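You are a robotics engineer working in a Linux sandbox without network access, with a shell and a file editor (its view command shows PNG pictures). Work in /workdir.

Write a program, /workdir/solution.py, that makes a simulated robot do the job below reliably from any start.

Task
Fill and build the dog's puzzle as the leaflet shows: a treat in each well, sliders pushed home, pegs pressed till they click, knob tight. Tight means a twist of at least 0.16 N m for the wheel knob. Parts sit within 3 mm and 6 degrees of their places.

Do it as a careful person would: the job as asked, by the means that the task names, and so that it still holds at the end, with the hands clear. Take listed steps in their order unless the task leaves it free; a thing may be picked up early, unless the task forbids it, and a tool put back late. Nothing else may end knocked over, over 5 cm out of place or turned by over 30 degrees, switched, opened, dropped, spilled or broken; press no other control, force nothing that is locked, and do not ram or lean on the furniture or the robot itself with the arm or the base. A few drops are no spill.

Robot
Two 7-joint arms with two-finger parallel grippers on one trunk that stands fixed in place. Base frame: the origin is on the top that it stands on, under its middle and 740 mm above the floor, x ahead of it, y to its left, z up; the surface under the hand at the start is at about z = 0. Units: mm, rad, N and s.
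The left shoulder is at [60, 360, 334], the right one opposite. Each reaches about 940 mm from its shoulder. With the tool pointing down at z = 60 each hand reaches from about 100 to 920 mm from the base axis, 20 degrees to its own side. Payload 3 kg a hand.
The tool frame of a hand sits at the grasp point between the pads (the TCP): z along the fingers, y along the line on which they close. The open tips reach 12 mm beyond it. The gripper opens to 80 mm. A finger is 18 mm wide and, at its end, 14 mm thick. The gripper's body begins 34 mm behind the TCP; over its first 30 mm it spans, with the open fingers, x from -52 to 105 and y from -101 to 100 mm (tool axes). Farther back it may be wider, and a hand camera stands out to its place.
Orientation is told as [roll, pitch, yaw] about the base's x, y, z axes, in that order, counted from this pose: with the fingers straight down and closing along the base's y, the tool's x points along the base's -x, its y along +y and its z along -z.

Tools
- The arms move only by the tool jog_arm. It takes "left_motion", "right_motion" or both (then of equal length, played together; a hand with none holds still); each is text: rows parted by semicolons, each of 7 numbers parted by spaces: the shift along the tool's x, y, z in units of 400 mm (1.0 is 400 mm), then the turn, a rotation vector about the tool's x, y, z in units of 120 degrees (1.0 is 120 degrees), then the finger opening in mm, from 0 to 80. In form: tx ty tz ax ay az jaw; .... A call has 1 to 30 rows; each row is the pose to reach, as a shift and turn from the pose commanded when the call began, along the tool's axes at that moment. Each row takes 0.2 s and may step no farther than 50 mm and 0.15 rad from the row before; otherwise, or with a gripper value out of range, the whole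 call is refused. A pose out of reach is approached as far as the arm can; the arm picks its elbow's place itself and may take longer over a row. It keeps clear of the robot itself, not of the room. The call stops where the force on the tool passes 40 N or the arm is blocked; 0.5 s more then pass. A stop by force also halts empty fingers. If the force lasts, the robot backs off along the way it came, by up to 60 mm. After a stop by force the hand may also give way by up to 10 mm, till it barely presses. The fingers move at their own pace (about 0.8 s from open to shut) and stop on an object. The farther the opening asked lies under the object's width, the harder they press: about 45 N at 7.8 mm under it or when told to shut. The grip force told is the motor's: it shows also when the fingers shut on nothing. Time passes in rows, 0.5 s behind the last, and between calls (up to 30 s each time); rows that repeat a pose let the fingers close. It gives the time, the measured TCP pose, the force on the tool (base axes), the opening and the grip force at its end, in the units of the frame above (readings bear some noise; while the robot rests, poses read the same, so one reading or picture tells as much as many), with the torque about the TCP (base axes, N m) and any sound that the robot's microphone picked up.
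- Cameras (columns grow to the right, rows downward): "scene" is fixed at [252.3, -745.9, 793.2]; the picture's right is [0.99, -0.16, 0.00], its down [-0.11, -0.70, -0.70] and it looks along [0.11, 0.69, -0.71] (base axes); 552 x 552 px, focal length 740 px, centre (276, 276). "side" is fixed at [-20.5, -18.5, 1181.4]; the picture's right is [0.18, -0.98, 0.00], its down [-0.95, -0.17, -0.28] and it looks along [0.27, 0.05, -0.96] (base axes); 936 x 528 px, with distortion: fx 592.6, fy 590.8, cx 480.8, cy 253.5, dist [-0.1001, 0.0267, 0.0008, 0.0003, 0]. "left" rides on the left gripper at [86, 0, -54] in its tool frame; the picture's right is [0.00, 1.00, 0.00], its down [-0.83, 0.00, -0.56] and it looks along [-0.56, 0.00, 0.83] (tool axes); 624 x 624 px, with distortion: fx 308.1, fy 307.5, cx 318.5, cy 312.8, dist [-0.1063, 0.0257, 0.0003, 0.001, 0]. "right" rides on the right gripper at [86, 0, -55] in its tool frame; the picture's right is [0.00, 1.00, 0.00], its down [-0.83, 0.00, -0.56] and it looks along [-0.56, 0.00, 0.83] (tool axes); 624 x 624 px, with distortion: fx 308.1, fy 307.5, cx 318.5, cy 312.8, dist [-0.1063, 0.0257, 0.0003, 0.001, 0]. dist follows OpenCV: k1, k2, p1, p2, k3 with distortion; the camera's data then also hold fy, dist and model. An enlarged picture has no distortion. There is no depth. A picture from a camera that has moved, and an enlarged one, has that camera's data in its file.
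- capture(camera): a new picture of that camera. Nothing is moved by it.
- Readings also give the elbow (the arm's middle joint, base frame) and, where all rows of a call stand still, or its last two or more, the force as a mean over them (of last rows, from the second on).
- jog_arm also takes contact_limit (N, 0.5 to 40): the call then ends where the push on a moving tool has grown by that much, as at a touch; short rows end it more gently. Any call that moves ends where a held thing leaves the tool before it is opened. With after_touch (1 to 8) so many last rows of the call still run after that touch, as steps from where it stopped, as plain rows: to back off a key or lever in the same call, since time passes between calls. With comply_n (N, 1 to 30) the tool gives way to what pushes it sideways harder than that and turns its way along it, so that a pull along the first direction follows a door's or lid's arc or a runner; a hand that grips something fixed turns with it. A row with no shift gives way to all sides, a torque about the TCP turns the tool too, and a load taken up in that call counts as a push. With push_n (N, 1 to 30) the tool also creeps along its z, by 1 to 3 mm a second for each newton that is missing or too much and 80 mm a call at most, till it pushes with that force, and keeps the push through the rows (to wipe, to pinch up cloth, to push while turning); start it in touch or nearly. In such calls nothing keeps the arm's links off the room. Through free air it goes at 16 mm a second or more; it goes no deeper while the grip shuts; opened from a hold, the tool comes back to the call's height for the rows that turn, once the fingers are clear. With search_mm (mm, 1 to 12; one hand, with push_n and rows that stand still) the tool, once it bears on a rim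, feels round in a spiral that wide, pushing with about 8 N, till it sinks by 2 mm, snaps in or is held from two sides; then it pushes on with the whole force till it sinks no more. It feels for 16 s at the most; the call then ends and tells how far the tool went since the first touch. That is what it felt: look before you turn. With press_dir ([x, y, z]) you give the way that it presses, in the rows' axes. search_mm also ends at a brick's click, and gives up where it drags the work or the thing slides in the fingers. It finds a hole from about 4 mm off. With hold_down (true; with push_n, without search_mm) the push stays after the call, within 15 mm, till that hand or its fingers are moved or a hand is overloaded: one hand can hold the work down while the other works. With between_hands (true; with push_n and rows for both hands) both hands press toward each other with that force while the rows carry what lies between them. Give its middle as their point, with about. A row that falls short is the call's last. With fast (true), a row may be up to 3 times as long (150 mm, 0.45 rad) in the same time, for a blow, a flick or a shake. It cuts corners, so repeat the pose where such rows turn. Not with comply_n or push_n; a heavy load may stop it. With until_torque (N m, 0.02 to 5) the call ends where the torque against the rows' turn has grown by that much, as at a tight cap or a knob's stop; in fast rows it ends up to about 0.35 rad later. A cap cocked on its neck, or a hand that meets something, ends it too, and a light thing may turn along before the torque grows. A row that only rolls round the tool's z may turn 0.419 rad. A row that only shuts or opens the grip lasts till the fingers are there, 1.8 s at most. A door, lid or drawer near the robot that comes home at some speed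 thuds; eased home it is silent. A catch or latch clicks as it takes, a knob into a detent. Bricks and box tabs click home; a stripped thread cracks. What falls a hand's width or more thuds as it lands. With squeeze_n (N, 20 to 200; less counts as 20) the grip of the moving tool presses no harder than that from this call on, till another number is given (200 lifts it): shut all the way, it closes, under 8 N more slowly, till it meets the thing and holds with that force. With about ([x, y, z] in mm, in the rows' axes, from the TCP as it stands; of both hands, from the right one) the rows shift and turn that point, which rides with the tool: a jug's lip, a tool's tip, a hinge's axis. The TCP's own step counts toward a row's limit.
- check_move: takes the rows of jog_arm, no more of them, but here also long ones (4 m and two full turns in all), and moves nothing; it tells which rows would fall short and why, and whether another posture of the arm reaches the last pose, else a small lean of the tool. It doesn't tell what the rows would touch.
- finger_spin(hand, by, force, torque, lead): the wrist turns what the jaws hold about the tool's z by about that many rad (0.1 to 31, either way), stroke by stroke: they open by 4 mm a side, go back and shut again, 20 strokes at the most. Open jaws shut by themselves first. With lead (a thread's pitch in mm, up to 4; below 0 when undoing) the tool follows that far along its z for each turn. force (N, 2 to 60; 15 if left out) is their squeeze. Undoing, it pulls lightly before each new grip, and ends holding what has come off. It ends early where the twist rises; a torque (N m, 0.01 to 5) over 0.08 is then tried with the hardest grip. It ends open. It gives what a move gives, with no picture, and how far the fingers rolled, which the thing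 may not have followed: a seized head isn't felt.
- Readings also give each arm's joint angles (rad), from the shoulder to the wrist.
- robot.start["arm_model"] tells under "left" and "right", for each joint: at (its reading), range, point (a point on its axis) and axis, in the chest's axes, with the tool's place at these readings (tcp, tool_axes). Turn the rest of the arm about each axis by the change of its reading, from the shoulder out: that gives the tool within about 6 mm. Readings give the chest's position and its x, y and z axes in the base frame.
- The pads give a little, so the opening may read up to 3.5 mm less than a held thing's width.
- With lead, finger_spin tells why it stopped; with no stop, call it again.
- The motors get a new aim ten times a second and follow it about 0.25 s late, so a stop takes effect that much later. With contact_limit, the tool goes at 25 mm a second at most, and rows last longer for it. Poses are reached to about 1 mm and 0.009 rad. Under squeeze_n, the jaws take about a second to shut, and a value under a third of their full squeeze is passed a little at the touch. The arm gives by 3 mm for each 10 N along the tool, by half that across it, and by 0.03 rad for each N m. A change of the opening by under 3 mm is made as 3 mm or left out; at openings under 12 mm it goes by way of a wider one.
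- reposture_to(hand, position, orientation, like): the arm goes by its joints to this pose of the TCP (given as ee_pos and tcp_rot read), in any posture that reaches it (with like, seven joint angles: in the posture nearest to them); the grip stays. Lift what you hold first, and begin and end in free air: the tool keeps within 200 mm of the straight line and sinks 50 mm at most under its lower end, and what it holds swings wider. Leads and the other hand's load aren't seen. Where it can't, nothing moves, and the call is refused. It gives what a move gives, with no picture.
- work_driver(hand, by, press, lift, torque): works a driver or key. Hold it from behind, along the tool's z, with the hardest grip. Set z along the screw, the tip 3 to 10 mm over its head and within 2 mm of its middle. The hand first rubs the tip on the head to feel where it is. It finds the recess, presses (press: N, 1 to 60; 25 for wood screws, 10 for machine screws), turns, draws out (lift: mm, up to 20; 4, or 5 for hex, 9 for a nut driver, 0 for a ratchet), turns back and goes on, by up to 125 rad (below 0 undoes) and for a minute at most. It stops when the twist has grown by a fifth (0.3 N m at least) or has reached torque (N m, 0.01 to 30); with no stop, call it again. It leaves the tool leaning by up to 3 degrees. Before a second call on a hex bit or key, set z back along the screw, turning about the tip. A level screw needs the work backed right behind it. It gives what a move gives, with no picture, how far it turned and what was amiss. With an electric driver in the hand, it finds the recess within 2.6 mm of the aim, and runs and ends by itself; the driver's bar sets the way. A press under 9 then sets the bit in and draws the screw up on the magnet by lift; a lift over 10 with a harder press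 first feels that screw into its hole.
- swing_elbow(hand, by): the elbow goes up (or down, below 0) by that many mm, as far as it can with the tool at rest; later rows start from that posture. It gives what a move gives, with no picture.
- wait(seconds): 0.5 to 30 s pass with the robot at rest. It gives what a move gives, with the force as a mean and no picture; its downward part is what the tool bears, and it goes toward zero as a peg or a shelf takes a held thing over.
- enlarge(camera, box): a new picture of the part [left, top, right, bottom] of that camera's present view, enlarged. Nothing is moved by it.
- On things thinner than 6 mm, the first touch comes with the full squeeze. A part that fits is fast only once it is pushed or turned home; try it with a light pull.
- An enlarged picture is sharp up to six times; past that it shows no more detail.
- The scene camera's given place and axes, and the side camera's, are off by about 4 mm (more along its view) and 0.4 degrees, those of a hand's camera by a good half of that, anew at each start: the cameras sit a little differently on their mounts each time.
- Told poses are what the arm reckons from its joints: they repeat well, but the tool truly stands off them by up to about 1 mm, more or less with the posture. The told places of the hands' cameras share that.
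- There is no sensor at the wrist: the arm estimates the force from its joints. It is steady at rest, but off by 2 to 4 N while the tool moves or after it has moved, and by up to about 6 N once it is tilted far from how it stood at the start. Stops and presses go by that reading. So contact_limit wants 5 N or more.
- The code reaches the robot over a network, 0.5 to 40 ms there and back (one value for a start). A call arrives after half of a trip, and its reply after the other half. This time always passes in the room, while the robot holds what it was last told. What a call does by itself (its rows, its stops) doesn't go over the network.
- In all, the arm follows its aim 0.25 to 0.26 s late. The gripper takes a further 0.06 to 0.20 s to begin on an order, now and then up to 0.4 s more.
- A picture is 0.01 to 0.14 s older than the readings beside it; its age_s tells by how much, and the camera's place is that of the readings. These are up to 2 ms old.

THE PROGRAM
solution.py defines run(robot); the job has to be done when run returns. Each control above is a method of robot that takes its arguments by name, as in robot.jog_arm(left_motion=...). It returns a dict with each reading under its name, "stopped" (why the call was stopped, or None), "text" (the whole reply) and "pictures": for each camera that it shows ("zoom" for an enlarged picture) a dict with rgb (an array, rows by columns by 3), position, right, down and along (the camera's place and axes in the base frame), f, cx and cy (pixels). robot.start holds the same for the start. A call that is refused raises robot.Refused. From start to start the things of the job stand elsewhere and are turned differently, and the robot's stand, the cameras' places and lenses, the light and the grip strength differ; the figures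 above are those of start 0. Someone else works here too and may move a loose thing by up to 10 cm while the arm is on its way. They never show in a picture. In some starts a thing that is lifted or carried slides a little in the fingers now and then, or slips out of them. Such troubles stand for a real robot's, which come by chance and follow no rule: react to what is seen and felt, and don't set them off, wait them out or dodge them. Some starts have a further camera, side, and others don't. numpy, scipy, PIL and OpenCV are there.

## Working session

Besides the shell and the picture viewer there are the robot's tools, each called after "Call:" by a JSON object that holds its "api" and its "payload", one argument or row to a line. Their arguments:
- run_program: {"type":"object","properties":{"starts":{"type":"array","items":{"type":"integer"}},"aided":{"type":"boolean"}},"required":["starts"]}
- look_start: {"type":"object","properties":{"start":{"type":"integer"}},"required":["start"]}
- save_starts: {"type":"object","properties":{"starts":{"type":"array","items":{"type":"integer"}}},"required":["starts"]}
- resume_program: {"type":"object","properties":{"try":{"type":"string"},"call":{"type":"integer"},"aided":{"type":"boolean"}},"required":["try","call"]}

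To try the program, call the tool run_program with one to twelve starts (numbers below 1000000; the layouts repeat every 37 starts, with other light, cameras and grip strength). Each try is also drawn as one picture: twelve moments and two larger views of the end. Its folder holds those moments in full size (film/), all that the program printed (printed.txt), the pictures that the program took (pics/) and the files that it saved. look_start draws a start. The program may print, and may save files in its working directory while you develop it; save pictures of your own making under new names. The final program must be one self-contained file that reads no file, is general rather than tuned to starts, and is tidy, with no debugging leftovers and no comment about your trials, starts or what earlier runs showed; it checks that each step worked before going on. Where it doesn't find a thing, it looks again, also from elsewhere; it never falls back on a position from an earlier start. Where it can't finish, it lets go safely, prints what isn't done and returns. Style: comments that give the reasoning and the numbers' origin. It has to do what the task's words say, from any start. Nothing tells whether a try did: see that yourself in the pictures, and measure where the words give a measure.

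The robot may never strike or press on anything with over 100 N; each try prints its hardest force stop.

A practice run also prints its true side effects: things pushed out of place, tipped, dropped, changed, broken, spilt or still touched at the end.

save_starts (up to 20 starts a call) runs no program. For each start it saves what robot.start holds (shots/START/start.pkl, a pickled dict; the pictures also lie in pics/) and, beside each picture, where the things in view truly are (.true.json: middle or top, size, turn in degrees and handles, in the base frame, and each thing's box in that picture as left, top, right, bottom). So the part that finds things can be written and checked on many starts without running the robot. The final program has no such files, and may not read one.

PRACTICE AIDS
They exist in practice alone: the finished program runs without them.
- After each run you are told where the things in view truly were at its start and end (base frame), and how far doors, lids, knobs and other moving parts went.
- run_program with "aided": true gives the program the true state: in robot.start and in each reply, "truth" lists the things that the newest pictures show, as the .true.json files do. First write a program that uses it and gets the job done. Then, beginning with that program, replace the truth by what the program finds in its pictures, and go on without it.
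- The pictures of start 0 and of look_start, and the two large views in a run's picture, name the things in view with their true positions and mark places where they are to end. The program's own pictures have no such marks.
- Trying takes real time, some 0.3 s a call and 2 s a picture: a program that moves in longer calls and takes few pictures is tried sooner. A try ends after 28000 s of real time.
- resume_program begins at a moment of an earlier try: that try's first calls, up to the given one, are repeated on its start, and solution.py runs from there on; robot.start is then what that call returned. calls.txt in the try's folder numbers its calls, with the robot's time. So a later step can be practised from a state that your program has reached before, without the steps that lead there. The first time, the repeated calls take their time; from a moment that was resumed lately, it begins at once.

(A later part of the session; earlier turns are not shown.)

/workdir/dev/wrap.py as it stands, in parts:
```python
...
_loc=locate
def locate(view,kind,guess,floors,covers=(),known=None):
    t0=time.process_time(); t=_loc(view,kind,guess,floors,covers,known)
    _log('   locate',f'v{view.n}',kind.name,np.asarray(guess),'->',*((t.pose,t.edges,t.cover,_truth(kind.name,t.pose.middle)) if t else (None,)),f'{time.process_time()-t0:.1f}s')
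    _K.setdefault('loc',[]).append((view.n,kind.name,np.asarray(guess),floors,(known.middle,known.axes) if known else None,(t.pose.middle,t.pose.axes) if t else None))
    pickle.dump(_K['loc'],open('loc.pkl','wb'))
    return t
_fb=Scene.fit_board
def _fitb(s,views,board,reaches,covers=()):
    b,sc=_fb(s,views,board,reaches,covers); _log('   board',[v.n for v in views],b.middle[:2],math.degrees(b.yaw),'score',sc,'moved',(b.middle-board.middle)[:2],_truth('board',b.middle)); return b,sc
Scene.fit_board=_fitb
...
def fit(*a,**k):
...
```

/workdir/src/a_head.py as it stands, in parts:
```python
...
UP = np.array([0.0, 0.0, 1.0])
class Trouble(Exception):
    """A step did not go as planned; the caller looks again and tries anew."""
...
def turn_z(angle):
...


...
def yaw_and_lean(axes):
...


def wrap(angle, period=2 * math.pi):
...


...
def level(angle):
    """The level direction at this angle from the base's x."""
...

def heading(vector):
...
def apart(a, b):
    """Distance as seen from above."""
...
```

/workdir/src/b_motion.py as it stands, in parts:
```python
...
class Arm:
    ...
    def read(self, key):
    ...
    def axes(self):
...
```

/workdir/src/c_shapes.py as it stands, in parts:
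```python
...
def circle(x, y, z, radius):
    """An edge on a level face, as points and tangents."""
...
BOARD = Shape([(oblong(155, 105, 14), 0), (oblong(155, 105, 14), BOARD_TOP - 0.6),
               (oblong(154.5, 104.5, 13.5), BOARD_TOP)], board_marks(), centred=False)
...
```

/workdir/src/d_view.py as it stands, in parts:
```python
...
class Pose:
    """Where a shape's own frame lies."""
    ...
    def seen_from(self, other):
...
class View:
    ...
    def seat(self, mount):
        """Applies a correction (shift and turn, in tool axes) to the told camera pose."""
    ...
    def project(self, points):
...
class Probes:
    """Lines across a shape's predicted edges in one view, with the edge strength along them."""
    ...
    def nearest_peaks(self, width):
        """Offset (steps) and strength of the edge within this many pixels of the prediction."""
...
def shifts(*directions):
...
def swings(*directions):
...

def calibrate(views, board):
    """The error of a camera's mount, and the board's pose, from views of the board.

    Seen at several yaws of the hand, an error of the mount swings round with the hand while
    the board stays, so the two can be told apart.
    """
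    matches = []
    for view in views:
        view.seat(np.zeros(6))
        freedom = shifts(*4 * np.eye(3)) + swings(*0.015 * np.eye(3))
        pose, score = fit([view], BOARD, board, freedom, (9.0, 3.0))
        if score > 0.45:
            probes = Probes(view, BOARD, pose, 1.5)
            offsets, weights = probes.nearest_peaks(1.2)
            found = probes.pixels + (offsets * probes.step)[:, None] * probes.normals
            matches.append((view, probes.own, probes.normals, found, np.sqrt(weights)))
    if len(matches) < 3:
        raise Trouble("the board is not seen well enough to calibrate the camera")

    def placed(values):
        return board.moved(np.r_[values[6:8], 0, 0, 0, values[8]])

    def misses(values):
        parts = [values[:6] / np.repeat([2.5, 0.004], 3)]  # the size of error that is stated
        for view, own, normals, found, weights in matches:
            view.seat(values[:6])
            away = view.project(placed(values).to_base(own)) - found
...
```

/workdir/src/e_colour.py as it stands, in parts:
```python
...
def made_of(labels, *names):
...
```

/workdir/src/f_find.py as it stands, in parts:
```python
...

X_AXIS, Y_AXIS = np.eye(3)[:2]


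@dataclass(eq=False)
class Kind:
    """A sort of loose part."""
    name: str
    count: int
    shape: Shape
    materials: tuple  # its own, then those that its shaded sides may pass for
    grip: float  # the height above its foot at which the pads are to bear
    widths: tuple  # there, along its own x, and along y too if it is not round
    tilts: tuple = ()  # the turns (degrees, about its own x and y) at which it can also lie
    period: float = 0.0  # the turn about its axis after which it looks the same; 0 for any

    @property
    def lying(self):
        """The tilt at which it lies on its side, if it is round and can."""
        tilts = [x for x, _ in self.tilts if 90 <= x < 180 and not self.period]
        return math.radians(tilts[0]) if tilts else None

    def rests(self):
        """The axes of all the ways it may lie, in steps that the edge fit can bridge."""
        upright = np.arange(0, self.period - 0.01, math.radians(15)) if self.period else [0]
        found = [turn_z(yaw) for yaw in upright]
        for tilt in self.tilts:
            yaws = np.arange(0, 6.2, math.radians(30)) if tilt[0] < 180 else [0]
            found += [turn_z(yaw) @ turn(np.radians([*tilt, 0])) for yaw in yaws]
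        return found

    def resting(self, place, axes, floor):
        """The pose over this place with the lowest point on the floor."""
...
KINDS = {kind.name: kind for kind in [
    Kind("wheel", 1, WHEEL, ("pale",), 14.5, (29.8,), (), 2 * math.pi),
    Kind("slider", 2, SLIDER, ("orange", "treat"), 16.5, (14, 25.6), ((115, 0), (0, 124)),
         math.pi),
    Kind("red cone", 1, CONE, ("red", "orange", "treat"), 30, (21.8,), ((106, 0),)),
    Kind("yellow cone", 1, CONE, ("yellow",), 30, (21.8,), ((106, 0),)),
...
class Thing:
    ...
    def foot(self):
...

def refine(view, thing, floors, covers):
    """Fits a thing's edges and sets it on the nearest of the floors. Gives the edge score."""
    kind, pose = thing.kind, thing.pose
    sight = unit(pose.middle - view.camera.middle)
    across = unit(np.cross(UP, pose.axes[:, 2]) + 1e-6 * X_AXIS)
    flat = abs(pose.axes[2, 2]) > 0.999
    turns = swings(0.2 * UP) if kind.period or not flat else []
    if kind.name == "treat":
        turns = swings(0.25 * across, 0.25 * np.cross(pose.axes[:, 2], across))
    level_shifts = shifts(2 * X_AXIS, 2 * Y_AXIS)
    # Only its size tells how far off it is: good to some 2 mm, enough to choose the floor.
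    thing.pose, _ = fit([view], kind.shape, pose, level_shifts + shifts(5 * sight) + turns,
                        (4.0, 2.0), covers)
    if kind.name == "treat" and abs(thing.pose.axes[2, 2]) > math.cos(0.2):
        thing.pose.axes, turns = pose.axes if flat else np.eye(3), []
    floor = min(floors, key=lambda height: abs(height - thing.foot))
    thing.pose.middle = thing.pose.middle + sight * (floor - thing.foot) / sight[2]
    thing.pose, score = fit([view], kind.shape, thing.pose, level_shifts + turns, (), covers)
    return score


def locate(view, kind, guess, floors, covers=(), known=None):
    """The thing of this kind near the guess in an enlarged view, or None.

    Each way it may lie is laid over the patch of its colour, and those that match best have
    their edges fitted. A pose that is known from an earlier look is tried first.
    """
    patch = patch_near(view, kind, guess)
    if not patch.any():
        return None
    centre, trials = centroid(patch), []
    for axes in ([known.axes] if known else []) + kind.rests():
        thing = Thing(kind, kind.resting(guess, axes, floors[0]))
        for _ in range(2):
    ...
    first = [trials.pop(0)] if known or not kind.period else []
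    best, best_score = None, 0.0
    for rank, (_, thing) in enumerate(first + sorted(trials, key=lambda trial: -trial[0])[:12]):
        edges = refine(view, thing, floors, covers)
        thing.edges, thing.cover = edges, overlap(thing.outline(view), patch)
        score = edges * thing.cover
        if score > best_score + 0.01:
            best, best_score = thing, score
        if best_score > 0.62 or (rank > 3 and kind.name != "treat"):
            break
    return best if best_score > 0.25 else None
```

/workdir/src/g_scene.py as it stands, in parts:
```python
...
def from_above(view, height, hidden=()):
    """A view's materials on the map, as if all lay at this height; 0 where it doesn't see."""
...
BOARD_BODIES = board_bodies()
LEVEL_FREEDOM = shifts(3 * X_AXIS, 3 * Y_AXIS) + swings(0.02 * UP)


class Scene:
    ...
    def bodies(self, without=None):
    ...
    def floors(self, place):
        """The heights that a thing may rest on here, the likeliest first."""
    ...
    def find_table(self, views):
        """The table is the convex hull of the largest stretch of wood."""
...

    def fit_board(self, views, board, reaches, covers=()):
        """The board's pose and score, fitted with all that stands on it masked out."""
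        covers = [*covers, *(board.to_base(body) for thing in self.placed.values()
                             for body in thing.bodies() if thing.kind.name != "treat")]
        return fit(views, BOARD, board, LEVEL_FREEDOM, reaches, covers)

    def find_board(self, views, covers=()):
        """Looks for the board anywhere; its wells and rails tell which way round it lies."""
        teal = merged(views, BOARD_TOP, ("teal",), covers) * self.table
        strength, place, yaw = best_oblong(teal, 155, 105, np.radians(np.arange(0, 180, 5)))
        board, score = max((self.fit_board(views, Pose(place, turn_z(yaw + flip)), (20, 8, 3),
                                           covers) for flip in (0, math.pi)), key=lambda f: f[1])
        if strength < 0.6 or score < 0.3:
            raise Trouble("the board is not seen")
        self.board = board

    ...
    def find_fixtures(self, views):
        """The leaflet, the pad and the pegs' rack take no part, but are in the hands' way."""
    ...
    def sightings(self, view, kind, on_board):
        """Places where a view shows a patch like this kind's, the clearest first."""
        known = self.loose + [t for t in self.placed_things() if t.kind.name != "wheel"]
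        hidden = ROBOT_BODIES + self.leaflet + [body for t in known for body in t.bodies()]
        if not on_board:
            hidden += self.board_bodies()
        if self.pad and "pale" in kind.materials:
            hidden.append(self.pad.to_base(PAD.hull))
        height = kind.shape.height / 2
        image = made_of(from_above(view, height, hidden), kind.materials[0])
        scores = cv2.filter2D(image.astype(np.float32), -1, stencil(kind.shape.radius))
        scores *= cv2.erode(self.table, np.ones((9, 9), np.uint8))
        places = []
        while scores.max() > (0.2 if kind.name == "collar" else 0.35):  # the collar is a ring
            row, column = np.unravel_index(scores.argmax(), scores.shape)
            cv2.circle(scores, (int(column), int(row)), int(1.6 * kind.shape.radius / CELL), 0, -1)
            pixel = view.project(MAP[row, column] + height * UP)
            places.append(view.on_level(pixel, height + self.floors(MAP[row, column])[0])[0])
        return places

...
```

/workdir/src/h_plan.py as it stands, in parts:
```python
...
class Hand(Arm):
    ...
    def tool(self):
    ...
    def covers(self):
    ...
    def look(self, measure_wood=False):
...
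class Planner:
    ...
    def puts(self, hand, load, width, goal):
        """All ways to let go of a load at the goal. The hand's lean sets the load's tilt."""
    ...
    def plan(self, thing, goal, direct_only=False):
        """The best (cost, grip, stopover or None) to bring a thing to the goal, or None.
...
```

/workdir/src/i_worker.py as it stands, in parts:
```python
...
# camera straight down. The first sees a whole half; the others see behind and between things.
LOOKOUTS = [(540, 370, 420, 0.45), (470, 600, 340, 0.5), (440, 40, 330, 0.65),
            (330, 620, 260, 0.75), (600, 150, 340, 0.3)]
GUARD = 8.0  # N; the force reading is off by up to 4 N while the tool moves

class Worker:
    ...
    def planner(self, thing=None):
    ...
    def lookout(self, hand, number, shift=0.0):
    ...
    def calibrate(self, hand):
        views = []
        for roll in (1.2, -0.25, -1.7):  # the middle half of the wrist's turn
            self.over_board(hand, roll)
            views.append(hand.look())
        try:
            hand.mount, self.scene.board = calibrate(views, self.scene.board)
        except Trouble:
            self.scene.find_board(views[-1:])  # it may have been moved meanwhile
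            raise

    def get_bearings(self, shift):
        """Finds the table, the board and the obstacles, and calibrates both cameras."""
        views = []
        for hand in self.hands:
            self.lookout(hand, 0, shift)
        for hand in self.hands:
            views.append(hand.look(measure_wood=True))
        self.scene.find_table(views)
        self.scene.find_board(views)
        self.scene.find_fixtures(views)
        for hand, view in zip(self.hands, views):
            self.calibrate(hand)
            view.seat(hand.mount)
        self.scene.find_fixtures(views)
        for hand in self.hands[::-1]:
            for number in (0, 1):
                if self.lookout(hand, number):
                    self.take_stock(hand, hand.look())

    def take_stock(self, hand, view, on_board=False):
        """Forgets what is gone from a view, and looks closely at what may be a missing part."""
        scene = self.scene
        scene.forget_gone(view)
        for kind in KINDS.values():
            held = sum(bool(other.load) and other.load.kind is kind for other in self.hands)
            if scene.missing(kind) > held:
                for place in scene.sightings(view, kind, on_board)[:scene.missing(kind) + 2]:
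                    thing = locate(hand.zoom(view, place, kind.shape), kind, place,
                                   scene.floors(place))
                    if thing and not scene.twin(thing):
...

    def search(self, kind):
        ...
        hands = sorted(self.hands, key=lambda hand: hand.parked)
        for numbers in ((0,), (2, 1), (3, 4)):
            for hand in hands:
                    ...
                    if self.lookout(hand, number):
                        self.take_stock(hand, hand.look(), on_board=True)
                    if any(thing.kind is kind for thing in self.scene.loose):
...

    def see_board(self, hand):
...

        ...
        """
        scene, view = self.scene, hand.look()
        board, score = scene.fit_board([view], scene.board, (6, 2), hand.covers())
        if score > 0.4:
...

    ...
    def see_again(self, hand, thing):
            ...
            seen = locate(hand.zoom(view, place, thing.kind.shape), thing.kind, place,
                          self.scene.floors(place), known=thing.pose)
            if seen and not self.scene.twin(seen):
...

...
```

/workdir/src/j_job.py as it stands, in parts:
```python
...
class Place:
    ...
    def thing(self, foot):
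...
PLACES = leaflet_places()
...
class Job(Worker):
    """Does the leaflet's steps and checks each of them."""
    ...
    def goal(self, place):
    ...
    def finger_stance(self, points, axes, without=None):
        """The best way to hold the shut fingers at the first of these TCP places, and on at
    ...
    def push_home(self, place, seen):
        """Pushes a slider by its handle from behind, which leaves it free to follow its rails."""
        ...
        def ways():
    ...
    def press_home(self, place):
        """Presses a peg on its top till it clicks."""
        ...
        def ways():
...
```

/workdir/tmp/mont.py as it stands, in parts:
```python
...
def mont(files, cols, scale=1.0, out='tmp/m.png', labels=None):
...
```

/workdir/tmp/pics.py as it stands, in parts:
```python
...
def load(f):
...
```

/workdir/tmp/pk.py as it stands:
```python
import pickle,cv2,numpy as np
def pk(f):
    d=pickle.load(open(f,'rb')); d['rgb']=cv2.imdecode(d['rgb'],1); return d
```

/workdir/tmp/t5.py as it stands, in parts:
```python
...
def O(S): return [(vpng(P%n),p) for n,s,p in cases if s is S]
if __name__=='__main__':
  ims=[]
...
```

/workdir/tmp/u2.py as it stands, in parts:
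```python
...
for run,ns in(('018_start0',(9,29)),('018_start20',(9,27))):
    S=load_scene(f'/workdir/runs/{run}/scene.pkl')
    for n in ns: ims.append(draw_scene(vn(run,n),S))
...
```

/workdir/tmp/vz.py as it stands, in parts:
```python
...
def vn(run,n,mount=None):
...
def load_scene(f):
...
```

View /workdir/tmp/m1.png

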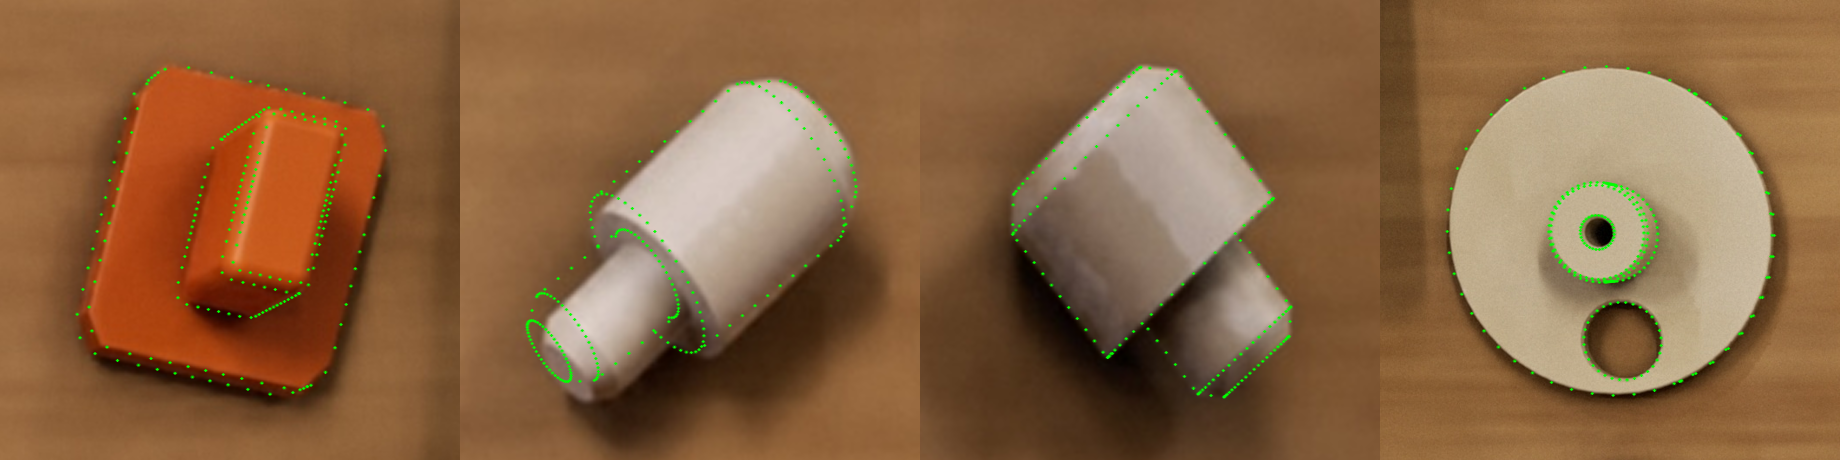

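```bash
cd /workdir; python3 - <<'E'
def sub(p,a,b):
    s=open(p).read(); assert s.count(a)==1,(p,a,s.count(a)); open(p,'w').write(s.replace(a,b))
p='src/d_view.py'
sub(p,'''def calibrate(views, board):''','''X_AXIS, Y_AXIS = np.eye(3)[:2]
LEVEL_FREEDOM = shifts(3 * X_AXIS, 3 * Y_AXIS) + swings(0.02 * UP)


def fit_board(views, board, covers=()):
    """The board's pose and score near a guess.

    A board that is shifted along its rails still matches half of its edges, so a fit that
    isn't plainly good is begun again from all round.
    """
    best = fit(views, BOARD, board, LEVEL_FREEDOM, (6, 2), covers)
    for angle in np.arange(8) * math.pi / 4:
        if best[1] < 0.68:
            start = Pose(board.middle + 10 * level(angle), board.axes)
            trial = fit(views, BOARD, start, LEVEL_FREEDOM, (8, 3), covers)
            best = trial if trial[1] > best[1] + 0.02 else best
    return best


def calibrate(views, board):''')
sub(p,'''        freedom = shifts(*4 * np.eye(3)) + swings(*0.015 * np.eye(3))
        pose, score = fit([view], BOARD, board, freedom, (9.0, 3.0))
        if score > 0.45:
            probes = Probes(view, BOARD, pose, 1.5)
            offsets, weights = probes.nearest_peaks(1.2)
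            found = probes.pixels + (offsets * probes.step)[:, None] * probes.normals
            matches.append((view, probes.own, probes.normals, found, np.sqrt(weights)))
    if len(matches) < 3:
        raise Trouble("the board is not seen well enough to calibrate the camera")
''','''        freedom = shifts(*2.5 * np.eye(3)) + swings(*0.008 * np.eye(3))
        pose, _ = fit([view], BOARD, fit_board([view], board)[0], freedom)
        probes = Probes(view, BOARD, pose, 1.5)
        offsets, weights = probes.nearest_peaks(1.2)
        found = probes.pixels + (offsets * probes.step)[:, None] * probes.normals
        matches.append((view, probes.own, probes.normals, found, np.sqrt(weights)))
''')
sub(p,'''    for view in views:
        view.seat(values[:6])
    return values[:6], placed(values)
''','''    for view in views:
        view.seat(values[:6])
        pose, score = fit([view], BOARD, placed(values), LEVEL_FREEDOM, ())
        if score < 0.55 or apart(pose.middle, placed(values).middle) > 1.5:
            raise Trouble("the views of the board don't agree")
    return values[:6], placed(values)
''')
p='src/f_find.py'
sub(p,'''X_AXIS, Y_AXIS = np.eye(3)[:2]


''','')
sub(p,'''    materials: tuple  # its own, then those that its shaded sides may pass for
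''','''    materials: tuple  # its own, then those that it may pass for where it shines or is shaded
''')
sub(p,"yaws = np.arange(0, 6.2, math.radians(30)) if","yaws = np.arange(0, 6.2, math.radians(15)) if")
sub(p,'''    # Only its size tells how far off it is: good to some 2 mm, enough to choose the floor.
''','')
sub(p,'''    floor = min(floors, key=lambda height: abs(height - thing.foot))
''','''    # Only its size tells how far off it is, to 1 % or so: only from close by does that
    # outweigh the likeliest floor.
    doubt = 0.025 * np.linalg.norm(pose.middle - view.camera.middle)
    floor = min(floors, key=lambda height: abs(height - thing.foot) + doubt * (height != floors[0]))
''')
sub(p,'''        if best_score > 0.62 or (rank > 3 and kind.name != "treat"):
''','''        if best_score > 0.62 or (rank > 6 and kind.name != "treat"):
''')
sub(p,"[:12]):","[:16]):")
p='src/g_scene.py'
sub(p,'''LEVEL_FREEDOM = shifts(3 * X_AXIS, 3 * Y_AXIS) + swings(0.02 * UP)
''','')
sub(p,"def fit_board(self, views, board, reaches, covers=()):","def fit_board(self, views, board, covers=()):")
sub(p,"return fit(views, BOARD, board, LEVEL_FREEDOM, reaches, covers)","return fit_board(views, board, covers)")
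sub(p,'''        board, score = max((self.fit_board(views, Pose(place, turn_z(yaw + flip)), (20, 8, 3),
                                           covers) for flip in (0, math.pi)), key=lambda f: f[1])
''','''        board, score = max((self.fit_board(views, Pose(place, turn_z(yaw + flip)), covers)
                            for flip in (0, math.pi)), key=lambda fitted: fitted[1])
''')
sub(p,'''        image = made_of(from_above(view, height, hidden), kind.materials[0])
''','''        materials = kind.materials if kind.name == "slider" else kind.materials[:1]  # it shines
        image = made_of(from_above(view, height, hidden), *materials)
''')
p='src/i_worker.py'
sub(p,'''LOOKOUTS = [(540, 370, 420, 0.45), (470, 600, 340, 0.5), (440, 40, 330, 0.65),
            (330, 620, 260, 0.75), (600, 150, 340, 0.3)]''','''LOOKOUTS = [(540, 370, 420, 0.45), (470, 600, 340, 0.5), (420, 0, 360, 0.35),
            (330, 620, 260, 0.75), (600, 150, 340, 0.3), (400, 60, 300, 0.75)]''')
sub(p,'''            self.scene.find_board(views[-1:])  # it may have been moved meanwhile
            raise
''','''            self.scene.find_board(views[-1:])  # it may have been moved meanwhile
            raise
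        return views
''')
sub(p,'''        self.scene.find_fixtures(views)
        for hand, view in zip(self.hands, views):
            self.calibrate(hand)
            view.seat(hand.mount)
        self.scene.find_fixtures(views)
        for hand in self.hands[::-1]:
''','''        for hand, view in zip(self.hands, list(views)):
            views += self.calibrate(hand)
            view.seat(hand.mount)
        self.lookout(hand, 2, shift)
        views.append(hand.look())
        self.scene.find_table(views)
        self.scene.find_fixtures(views)
        self.take_stock(hand, views[-1])
        for hand in self.hands[::-1]:
''')
sub(p,"for numbers in ((0,), (2, 1), (3, 4)):","for numbers in ((0,), (2, 1), (3, 4, 5)):")
sub(p,"scene.fit_board([view], scene.board, (6, 2), hand.covers())","scene.fit_board([view], scene.board, hand.covers())")
sub('dev/wrap.py',"def _fitb(s,views,board,reaches,covers=()):\n    b,sc=_fb(s,views,board,reaches,covers)","def _fitb(s,views,board,covers=()):\n    b,sc=_fb(s,views,board,covers)")
E
cd tmp; cat > u4.py <<'E'
from vz import *
for run,ns,b in(('018_start17',(3,4,5),(267.5,-166.5,-175.99)),):
    vs=[vn(run,n) for n in ns]; t=time.time()
    m,p=calibrate(vs,Pose(np.array([*b[:2],0]),turn_z(math.radians(b[2]))))
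    print(run,m[:3].round(2),np.degrees(m[3:]).round(2),p.middle.round(1),math.degrees(p.yaw),time.time()-t)
for run in('018_start0','018_start20'):
  for n,k,g,fl,kn,r in pickle.load(open(f'/workdir/runs/{run}/loc.pkl','rb')):
    if r is not None:
        t0=time.time(); t=locate(vn(run,n),KINDS[k],g,fl); print(n,k,t and (t.pose.middle.round(1),round(math.degrees(heading(t.pose.axes[:,2]))),round(math.degrees(t.pose.tilt)),round(t.edges,2),round(t.cover,2)),round(time.time()-t0,2))
E
python3 u4.py
```

```text
018_start17 [-2.93 -1.03  0.21] [ 0.03 -0.09 -0.03] [ 274.7 -167.1    0. ] -175.8062630625841 0.3866751194000244
13 slider (array([539.2, -67.1,  13.5]), 0, 0, 0.66, 0.95) 0.22
14 slider (array([ 380.6, -192.9,   13.5]), 0, 0, 0.6, 0.94) 0.28
15 red cone (array([ 557.3, -330.8,   20.5]), 0, 0, 0.77, 0.95) 0.11
16 yellow cone (array([ 540.8, -205.1,   20.5]), 0, 0, 0.78, 0.96) 0.12
17 blue cone (array([ 299.3, -318.6,   20.5]), 0, 0, 0.71, 0.75) 0.26
19 treat (array([571.8,  73.8,   7.5]), 0, 0, 0.82, 0.94) 0.15
20 treat (array([236.1,  53.9,   7.5]), 0, 0, 0.72, 0.8) 0.36
21 treat (array([215.6, 102.1,   7.5]), 0, 0, 0.78, 0.81) 0.15
24 peg (array([ 353. , -258.4,    9. ]), 134, 90, 0.76, 0.92) 0.12
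25 peg (array([203.5, -84.5,   9. ]), -137, 90, 0.81, 0.88) 0.12
28 collar (array([829.1, 228.3,  12. ]), -12, 90, 0.64, 0.62) 0.17
34 treat None 0.36
36 wheel (array([478.8, 261. ,  11. ]), 0, 0, 0.54, 0.97) 0.25
37 knob (array([595.8, 396.1,   9.5]), 0, 0, 0.75, 0.96) 0.1
38 treat (array([138.1, 260.2,   7.5]), 0, 0, 0.75, 0.91) 0.16
39 treat (array([564.5, 262.6,   7.5]), 0, 0, 0.8, 0.94) 0.16
40 treat (array([478. , 378.2,   7.5]), 0, 0, 0.79, 0.94) 0.15
41 treat (array([183.2, 341.9,   7.5]), 0, 0, 0.73, 0.96) 0.15
10 wheel (array([564.4, 122.4,  11. ]), 0, 0, 0.65, 0.89) 0.25
11 slider (array([ 463.8, -516.5,   13.5]), 0, 0, 0.63, 0.94) 0.29
12 red cone (array([ 333.9, -451.7,   20.5]), 0, 0, 0.74, 0.97) 0.11
13 yellow cone (array([ 262.1, -460.5,   20.5]), 0, 0, 0.73, 0.97) 0.11
14 blue cone (array([ 286.5, -577.1,   20.5]), 0, 0, 0.66, 0.83) 0.24
15 knob (array([393.5, 155.2,   9.5]), 0, 0, 0.78, 0.92) 0.1
16 treat (array([381.5,  42. ,   7.5]), 0, 0, 0.79, 0.92) 0.15
17 treat (array([176. , 112.1,   7.5]), 0, 0, 0.7, 0.81) 0.36
18 treat (array([343.6,  48.6,  11.1]), -177, 89, 0.63, 0.86) 0.37
19 treat (array([286.9,  50.1,  16.2]), 0, 0, 0.64, 0.81) 0.37
20 treat (array([ 186.3, -568.7,   11.8]), -58, 34, 0.49, 0.74) 0.37
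21 treat (array([ 203.3, -572.3,   12. ]), -39, 36, 0.5, 0.76) 0.37
22 treat (array([ 183.9, -584.6,   11.2]), -122, 87, 0.53, 0.76) 0.37
23 treat (array([ 204.3, -588.9,   11. ]), -36, 26, 0.47, 0.72) 0.36
24 peg (array([  99.7, -169.2,    9. ]), 40, 90, 0.78, 0.87) 0.12
25 peg (array([ 468.4, -152.3,    9. ]), 110, 90, 0.7, 0.96) 0.12
26 collar (array([490. , -83.7,   4.5]), 0, 0, 0.77, 0.83) 0.1
```

```bash
cd /workdir; cat > tmp/ed.py <<'E'
def sub(p,a,b):
    p='/workdir/'+p; s=open(p).read(); assert s.count(a)==1,(p,a,s.count(a)); open(p,'w').write(s.replace(a,b))
E
cd tmp; python3 - <<'E'
from ed import sub
p='src/f_find.py'
sub(p,"def locate(view, kind, guess, floors, covers=(), known=None):","def locate(view, kind, guess, floors, least, known=None):")
sub(p,"    their edges fitted. A pose that is known from an earlier look is tried first.","    their edges fitted. A pose that is known from an earlier look is tried first. The product of\n    edge score and overlap has to reach the least that is asked.")
sub(p,"refine(view, thing, floors, covers)\n        thing.edges","refine(view, thing, floors)\n        thing.edges")
sub(p,"def refine(view, thing, floors, covers):","def refine(view, thing, floors):")
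sub(p,"(4.0, 2.0), covers)","(4.0, 2.0))")
sub(p,"level_shifts + turns, (), covers)","level_shifts + turns, ())")
sub(p,"best_score > 0.25 else","best_score > least else")
p='src/i_worker.py'
sub(p,"def take_stock(self, hand, view, on_board=False):","def take_stock(self, hand, view, on_board=False, least=SURE):")
sub(p,"                                   scene.floors(place))","                                   scene.floors(place), least)")
sub(p,"for numbers in ((0,), (2, 1), (3, 4, 5)):","for numbers, least in (((0, 2, 1), SURE), ((3, 4, 5), SURE), ((0, 2), LIKELY)):")
sub(p,"hand.look(), on_board=True)","hand.look(), True, least)")
sub(p,"self.scene.floors(place), known=thing.pose)","self.scene.floors(place), LIKELY, thing.pose)")
sub(p,"GUARD = 8.0","SURE, LIKELY = 0.45, 0.3  # a part in plain view scores over 0.5, a look-alike up to 0.4\nGUARD = 8.0")
sub('dev/wrap.py',"def locate(view,kind,guess,floors,covers=(),known=None):\n    t0=time.process_time(); t=_loc(view,kind,guess,floors,covers,known)","def locate(view,kind,guess,floors,least,known=None):\n    t0=time.process_time(); t=_loc(view,kind,guess,floors,least,known)")
E
cat > p1.py <<'E'
from vz import *
class Rob:
    class Refused(Exception): pass
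    def __init__(s,n): s.start=pickle.load(open(f'/workdir/shots/{n%37}/start.pkl','rb'))
def tl(p):
    y,l=yaw_and_lean(p.axes); return f"z{p.middle[2]:.0f} y{math.degrees(y):.0f} l{math.degrees(l):.0f}"
def dry(f,n,verbose=True):
    job=Job(Rob(n)); S=job.scene=load_scene(f); out=[]; T=0
    for place in PLACES:
        t0=time.process_time(); goal=job.goal(place); things=[t for t in S.loose if t.kind is place.kind]; line=''
        if not things: out.append((place.name,'MISSING',0)); S.placed[place.name]=place.thing(place.home); continue
        plans=[job.planner(t).plan(t,goal,True) for t in things]
        thing=things[np.argmin([p[0] if p else math.inf for p in plans])]
        line=f"{thing.pose.middle.round()} t{math.degrees(thing.pose.tilt):.0f}"
        for _ in range(4):
            pl=job.planner(thing).plan(thing,goal)
            if not pl: line+=' NOPLAN'; break
            c,g,stop=pl; P=job.planner(thing); load=Thing(thing.kind,thing.pose.seen_from(g.tool))
            put=min(P.puts(g.hand,load,g.width,stop or goal),key=lambda s:s.cost)
            line+=f" [{c:.1f} {g.hand.name[0]} {tl(g.tool)} c{g.cost:.1f} > {tl(put.tool)} c{put.cost:.1f}{' STOP '+str(stop.foot[:2].round())+(' lying' if stop.tilt else '') if stop else ''}]"
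            if not stop: break
            ax=put.tool.axes@load.pose.axes; S.loose.remove(thing)
            thing=Thing(thing.kind,thing.kind.resting(stop.foot,ax if stop.tilt else turn_z(heading(ax[:,0]) if thing.kind.period else 0),0)); S.loose.append(thing)
        S.loose.remove(thing); S.placed[place.name]=place.thing(place.entry)
        if place.kind.name in('slider','peg'):
            class Stop(Exception): pass
            def rw(ways,without):
                w=job.finger_stance(*ways(),without); raise Stop(w and f"{w[0].hand.name[0]} {tl(w[0].tool)} c{max(s.cost for s in w):.1f}" or 'NOWAY')
            job.reach_with_fingers=rw
            try: job.push_home(place,place.thing(place.entry).pose) if place.kind.name=='slider' else job.press_home(place)
            except Stop as e: line+=' then '+str(e)
        S.placed[place.name]=place.thing(place.home); dt=time.process_time()-t0; T+=dt
        out.append((place.name,line,dt))
    return out,T
if __name__=='__main__':
    for run in sys.argv[2:]:
        out,T=dry(f'/workdir/runs/{run}/scene.pkl',int(run.split('start')[1]))
        print('==',run,f'{T:.0f}s',sum(l.count('STOP') for _,l,_ in out),'stops')
        for n,l,dt in out:
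            if sys.argv[1]=='v' or 'NO' in l or 'MISS' in l or (sys.argv[1]=='s' and 'STOP' in l): print(n,l,f'{dt:.1f}s')
E
python3 p1.py v 018_start9 018_start17
```

```text
== 018_start9 15s 0 stops
treat 1 [595. 139.   8.] t0 [2.3 r z17 y-0 l-0 c0.2 > z47 y75 l-0 c2.1] 2.2s
treat 2 [562. 399.   8.] t0 [2.6 l z19 y-30 l15 c0.4 > z46 y15 l15 c2.2] 1.8s
treat 3 [362. 388.  11.] t30 [2.7 r z23 y99 l-15 c0.6 > z46 y150 l15 c2.1] 1.4s
treat 4 [394. 502.   8.] t0 [3.6 l z20 y-45 l15 c0.5 > z56 y-0 l15 c3.1] 1.9s
treat 5 [546. 286.   8.] t0 [3.9 r z20 y90 l-15 c0.9 > z56 y30 l-15 c3.1] 1.9s
treat 6 [407. 620.   8.] t0 [2.6 l z19 y-0 l15 c0.4 > z46 y-0 l15 c2.2] 1.1s
treat 7 [427. 706.   8.] t0 [3.1 l z20 y-0 l30 c0.7 > z47 y-45 l30 c2.4] 0.6s
treat 8 [279. 434.   8.] t0 NOPLAN 0.1s
wheel [464. 415.  11.] t0 [0.9 l z20 y-15 l-0 c0.2 > z51 y-102 l-0 c0.7] 1.1s
collar [557. 636.   4.] t0 [1.3 l z16 y-0 l15 c0.4 > z69 y-0 l15 c0.9] 0.5s
knob [530. 535.  10.] t0 [0.9 l z17 y-0 l-0 c0.2 > z87 y180 l-0 c0.7] 0.3s
first slider [ 383. -111.   14.] t0 [0.2 r z22 y-16 l-0 c0.2 > z53 y-1 l-0 c0.0] then r z57 y-1 l-0 c0.0 0.2s
second slider [ 178. -225.   22.] t0 [2.3 l z34 y122 l50 c1.2 > z56 y-1 l50 c1.1] then r z57 y-1 l-0 c0.0 0.2s
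first peg [533.  75.  18.] t90 [3.0 r z23 y128 l-28 c1.5 > z56 y-15 l62 c1.3] then r z71 y15 l-0 c0.0 0.2s
second peg [ 483. -162.   18.] t90 NOPLAN then r z71 y30 l-0 c0.0 0.1s
red cone [ 273. -138.   20.] t0 [0.7 l z38 y-90 l15 c0.4 > z62 y-0 l15 c0.3] 0.4s
yellow cone [233. -54.  20.] t0 [0.7 r z36 y15 l-0 c0.7 > z60 y-0 l-0 c0.0] 0.5s
blue cone [ 321. -232.   20.] t0 [1.3 r z39 y-0 l30 c0.7 > z63 y30 l30 c0.5] 0.6s
== 018_start17 16s 2 stops
treat 1 [535. 336.   8.] t0 [2.3 l z17 y-0 l-0 c0.2 > z47 y105 l-0 c2.1] 2.1s
treat 2 [351.  50.   8.] t0 [2.3 l z17 y-30 l-0 c0.2 > z47 y15 l-0 c2.1] 1.7s
treat 3 [349. 426.   8.] t0 [3.2 l z20 y45 l30 c0.7 > z47 y150 l30 c2.4] 1.4s
treat 4 [196. 359.   8.] t0 [4.8 r z21 y-30 l42 c1.3 > z57 y-0 l42 c3.5] 1.5s
treat 5 [311. 358.   8.] t0 [5.2 l z21 y45 l55 c1.3 > z57 y-15 l55 c3.9] 1.2s
treat 6 [175. 290.  16.] t0 [3.0 r z28 y135 l-15 c0.8 > z46 y165 l-15 c2.2] 0.5s
treat 7 [221.  93.  11.] t91 [4.1 l z16 y-89 l42 c1.2 > z47 y-120 l-49 c2.7] 1.0s
treat 8 [ 523. -172.   11.] t87 [6.3 l z19 y-38 l-0 c0.5 > z19 y150 l3 c0.1 STOP [327.  33.] lying] [4.1 r z16 y150 l42 c1.0 > z47 y-135 l-48 c2.9] 2.1s
wheel [466.  50.  20.] t0 [0.4 l z29 y-30 l-0 c0.2 > z51 y-111 l-0 c0.2] 0.7s
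collar [401. 146.   4.] t0 [0.8 l z14 y-15 l-0 c0.2 > z68 y-0 l-0 c0.6] 0.6s
knob [466. 371.  18.] t0 [0.4 l z26 y15 l-0 c0.2 > z87 y-0 l-0 c0.2] 0.3s
first slider [ 513. -156.   13.] t0 [0.2 l z22 y-23 l-0 c0.2 > z53 y4 l-0 c0.0] then l z57 y-86 l-0 c0.0 0.2s
second slider [ 286. -344.   13.] t0 [0.3 l z23 y-13 l-0 c0.3 > z54 y94 l-0 c0.0] then l z59 y4 l15 c0.3 0.1s
first peg [ 449. -367.    9.] t90 NOPLAN then l z71 y-45 l-0 c0.0 0.1s
second peg [ 363. -345.    9.] t90 [4.4 l z15 y-19 l-0 c0.4 > z16 y45 l-0 c0.0 STOP [330.  33.] lying] [2.4 r z16 y45 l42 c1.2 > z57 y-90 l-48 c1.1] then l z71 y-75 l-0 c0.0 1.4s
red cone [ 651. -382.   29.] t0 [0.5 r z45 y15 l-0 c0.2 > z60 y60 l-0 c0.3] 0.4s
yellow cone [ 543. -328.   29.] t0 [0.8 r z47 y-0 l15 c0.4 > z62 y30 l15 c0.4] 0.6s
blue cone [ 322. -410.   20.] t0 [0.7 l z38 y-60 l-15 c0.4 > z62 y150 l-15 c0.3] 0.4s
```

```bash
cd /workdir/tmp; cat >> vz.py <<'E'
def top(S,views,c=None,half=None,k=1.0,extra=()):
    x0,x1,y0,y1=(-90,850,-750,850) if c is None else (c[0]-half,c[0]+half,c[1]-half,c[1]+half)
    G=np.stack(np.broadcast_arrays(np.arange(x1,x0,-1/k)[:,None],np.arange(y1,y0,-1/k),5.0),-1)
    im=np.zeros(G.shape[:2]+(3,),np.uint8); best=np.full(G.shape[:2],1e9)
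    for v in views:
        px=v.project(G).astype(np.float32); ok=cv2.remap(v.free,px,None,cv2.INTER_NEAREST)>0; a=G-v.camera.middle; d=np.hypot(a[...,0],a[...,1])/-a[...,2]
        ok&=(d<best)&(d<2); im[ok]=cv2.remap(v.rgb,px,None,cv2.INTER_LINEAR)[ok][:,::-1]; best[ok]=d[ok]
    f=lambda b:(np.c_[y1-b[:,1],x1-b[:,0]]*k).astype(np.int32)
    for b in S.bodies():
        if not any(b is l for l in S.leaflet[1:]): cv2.polylines(im,[cv2.convexHull(f(b))],True,(0,255,0),1)
    for b in extra:
        for p in f(b): cv2.circle(im,tuple(map(int,p)),1,(0,0,255),-1)
    return im
def wides(run,maxn=60,zmin=300):
    out=[]
    for n in range(1,maxn):
        f=f'/workdir/runs/{run}/v{n:03d}.pkl'
        if os.path.exists(f):
            d=pickle.load(open(f,'rb'))
            if d['f']<330 and d['ee'][2]>zmin: out.append(vn(run,n))
    return out
E
cat > u5.py <<'E'
from vz import *
ims=[]
for run,c in(('018_start9',(483,-162)),('018_start17',(449,-367))):
    S=load_scene(f'/workdir/runs/{run}/scene.pkl'); ims.append(top(S,wides(run)[2:],c,150,2))
mont(ims,2,1,'m1.png')
E
python3 u5.py
```

```text
(no output)
```

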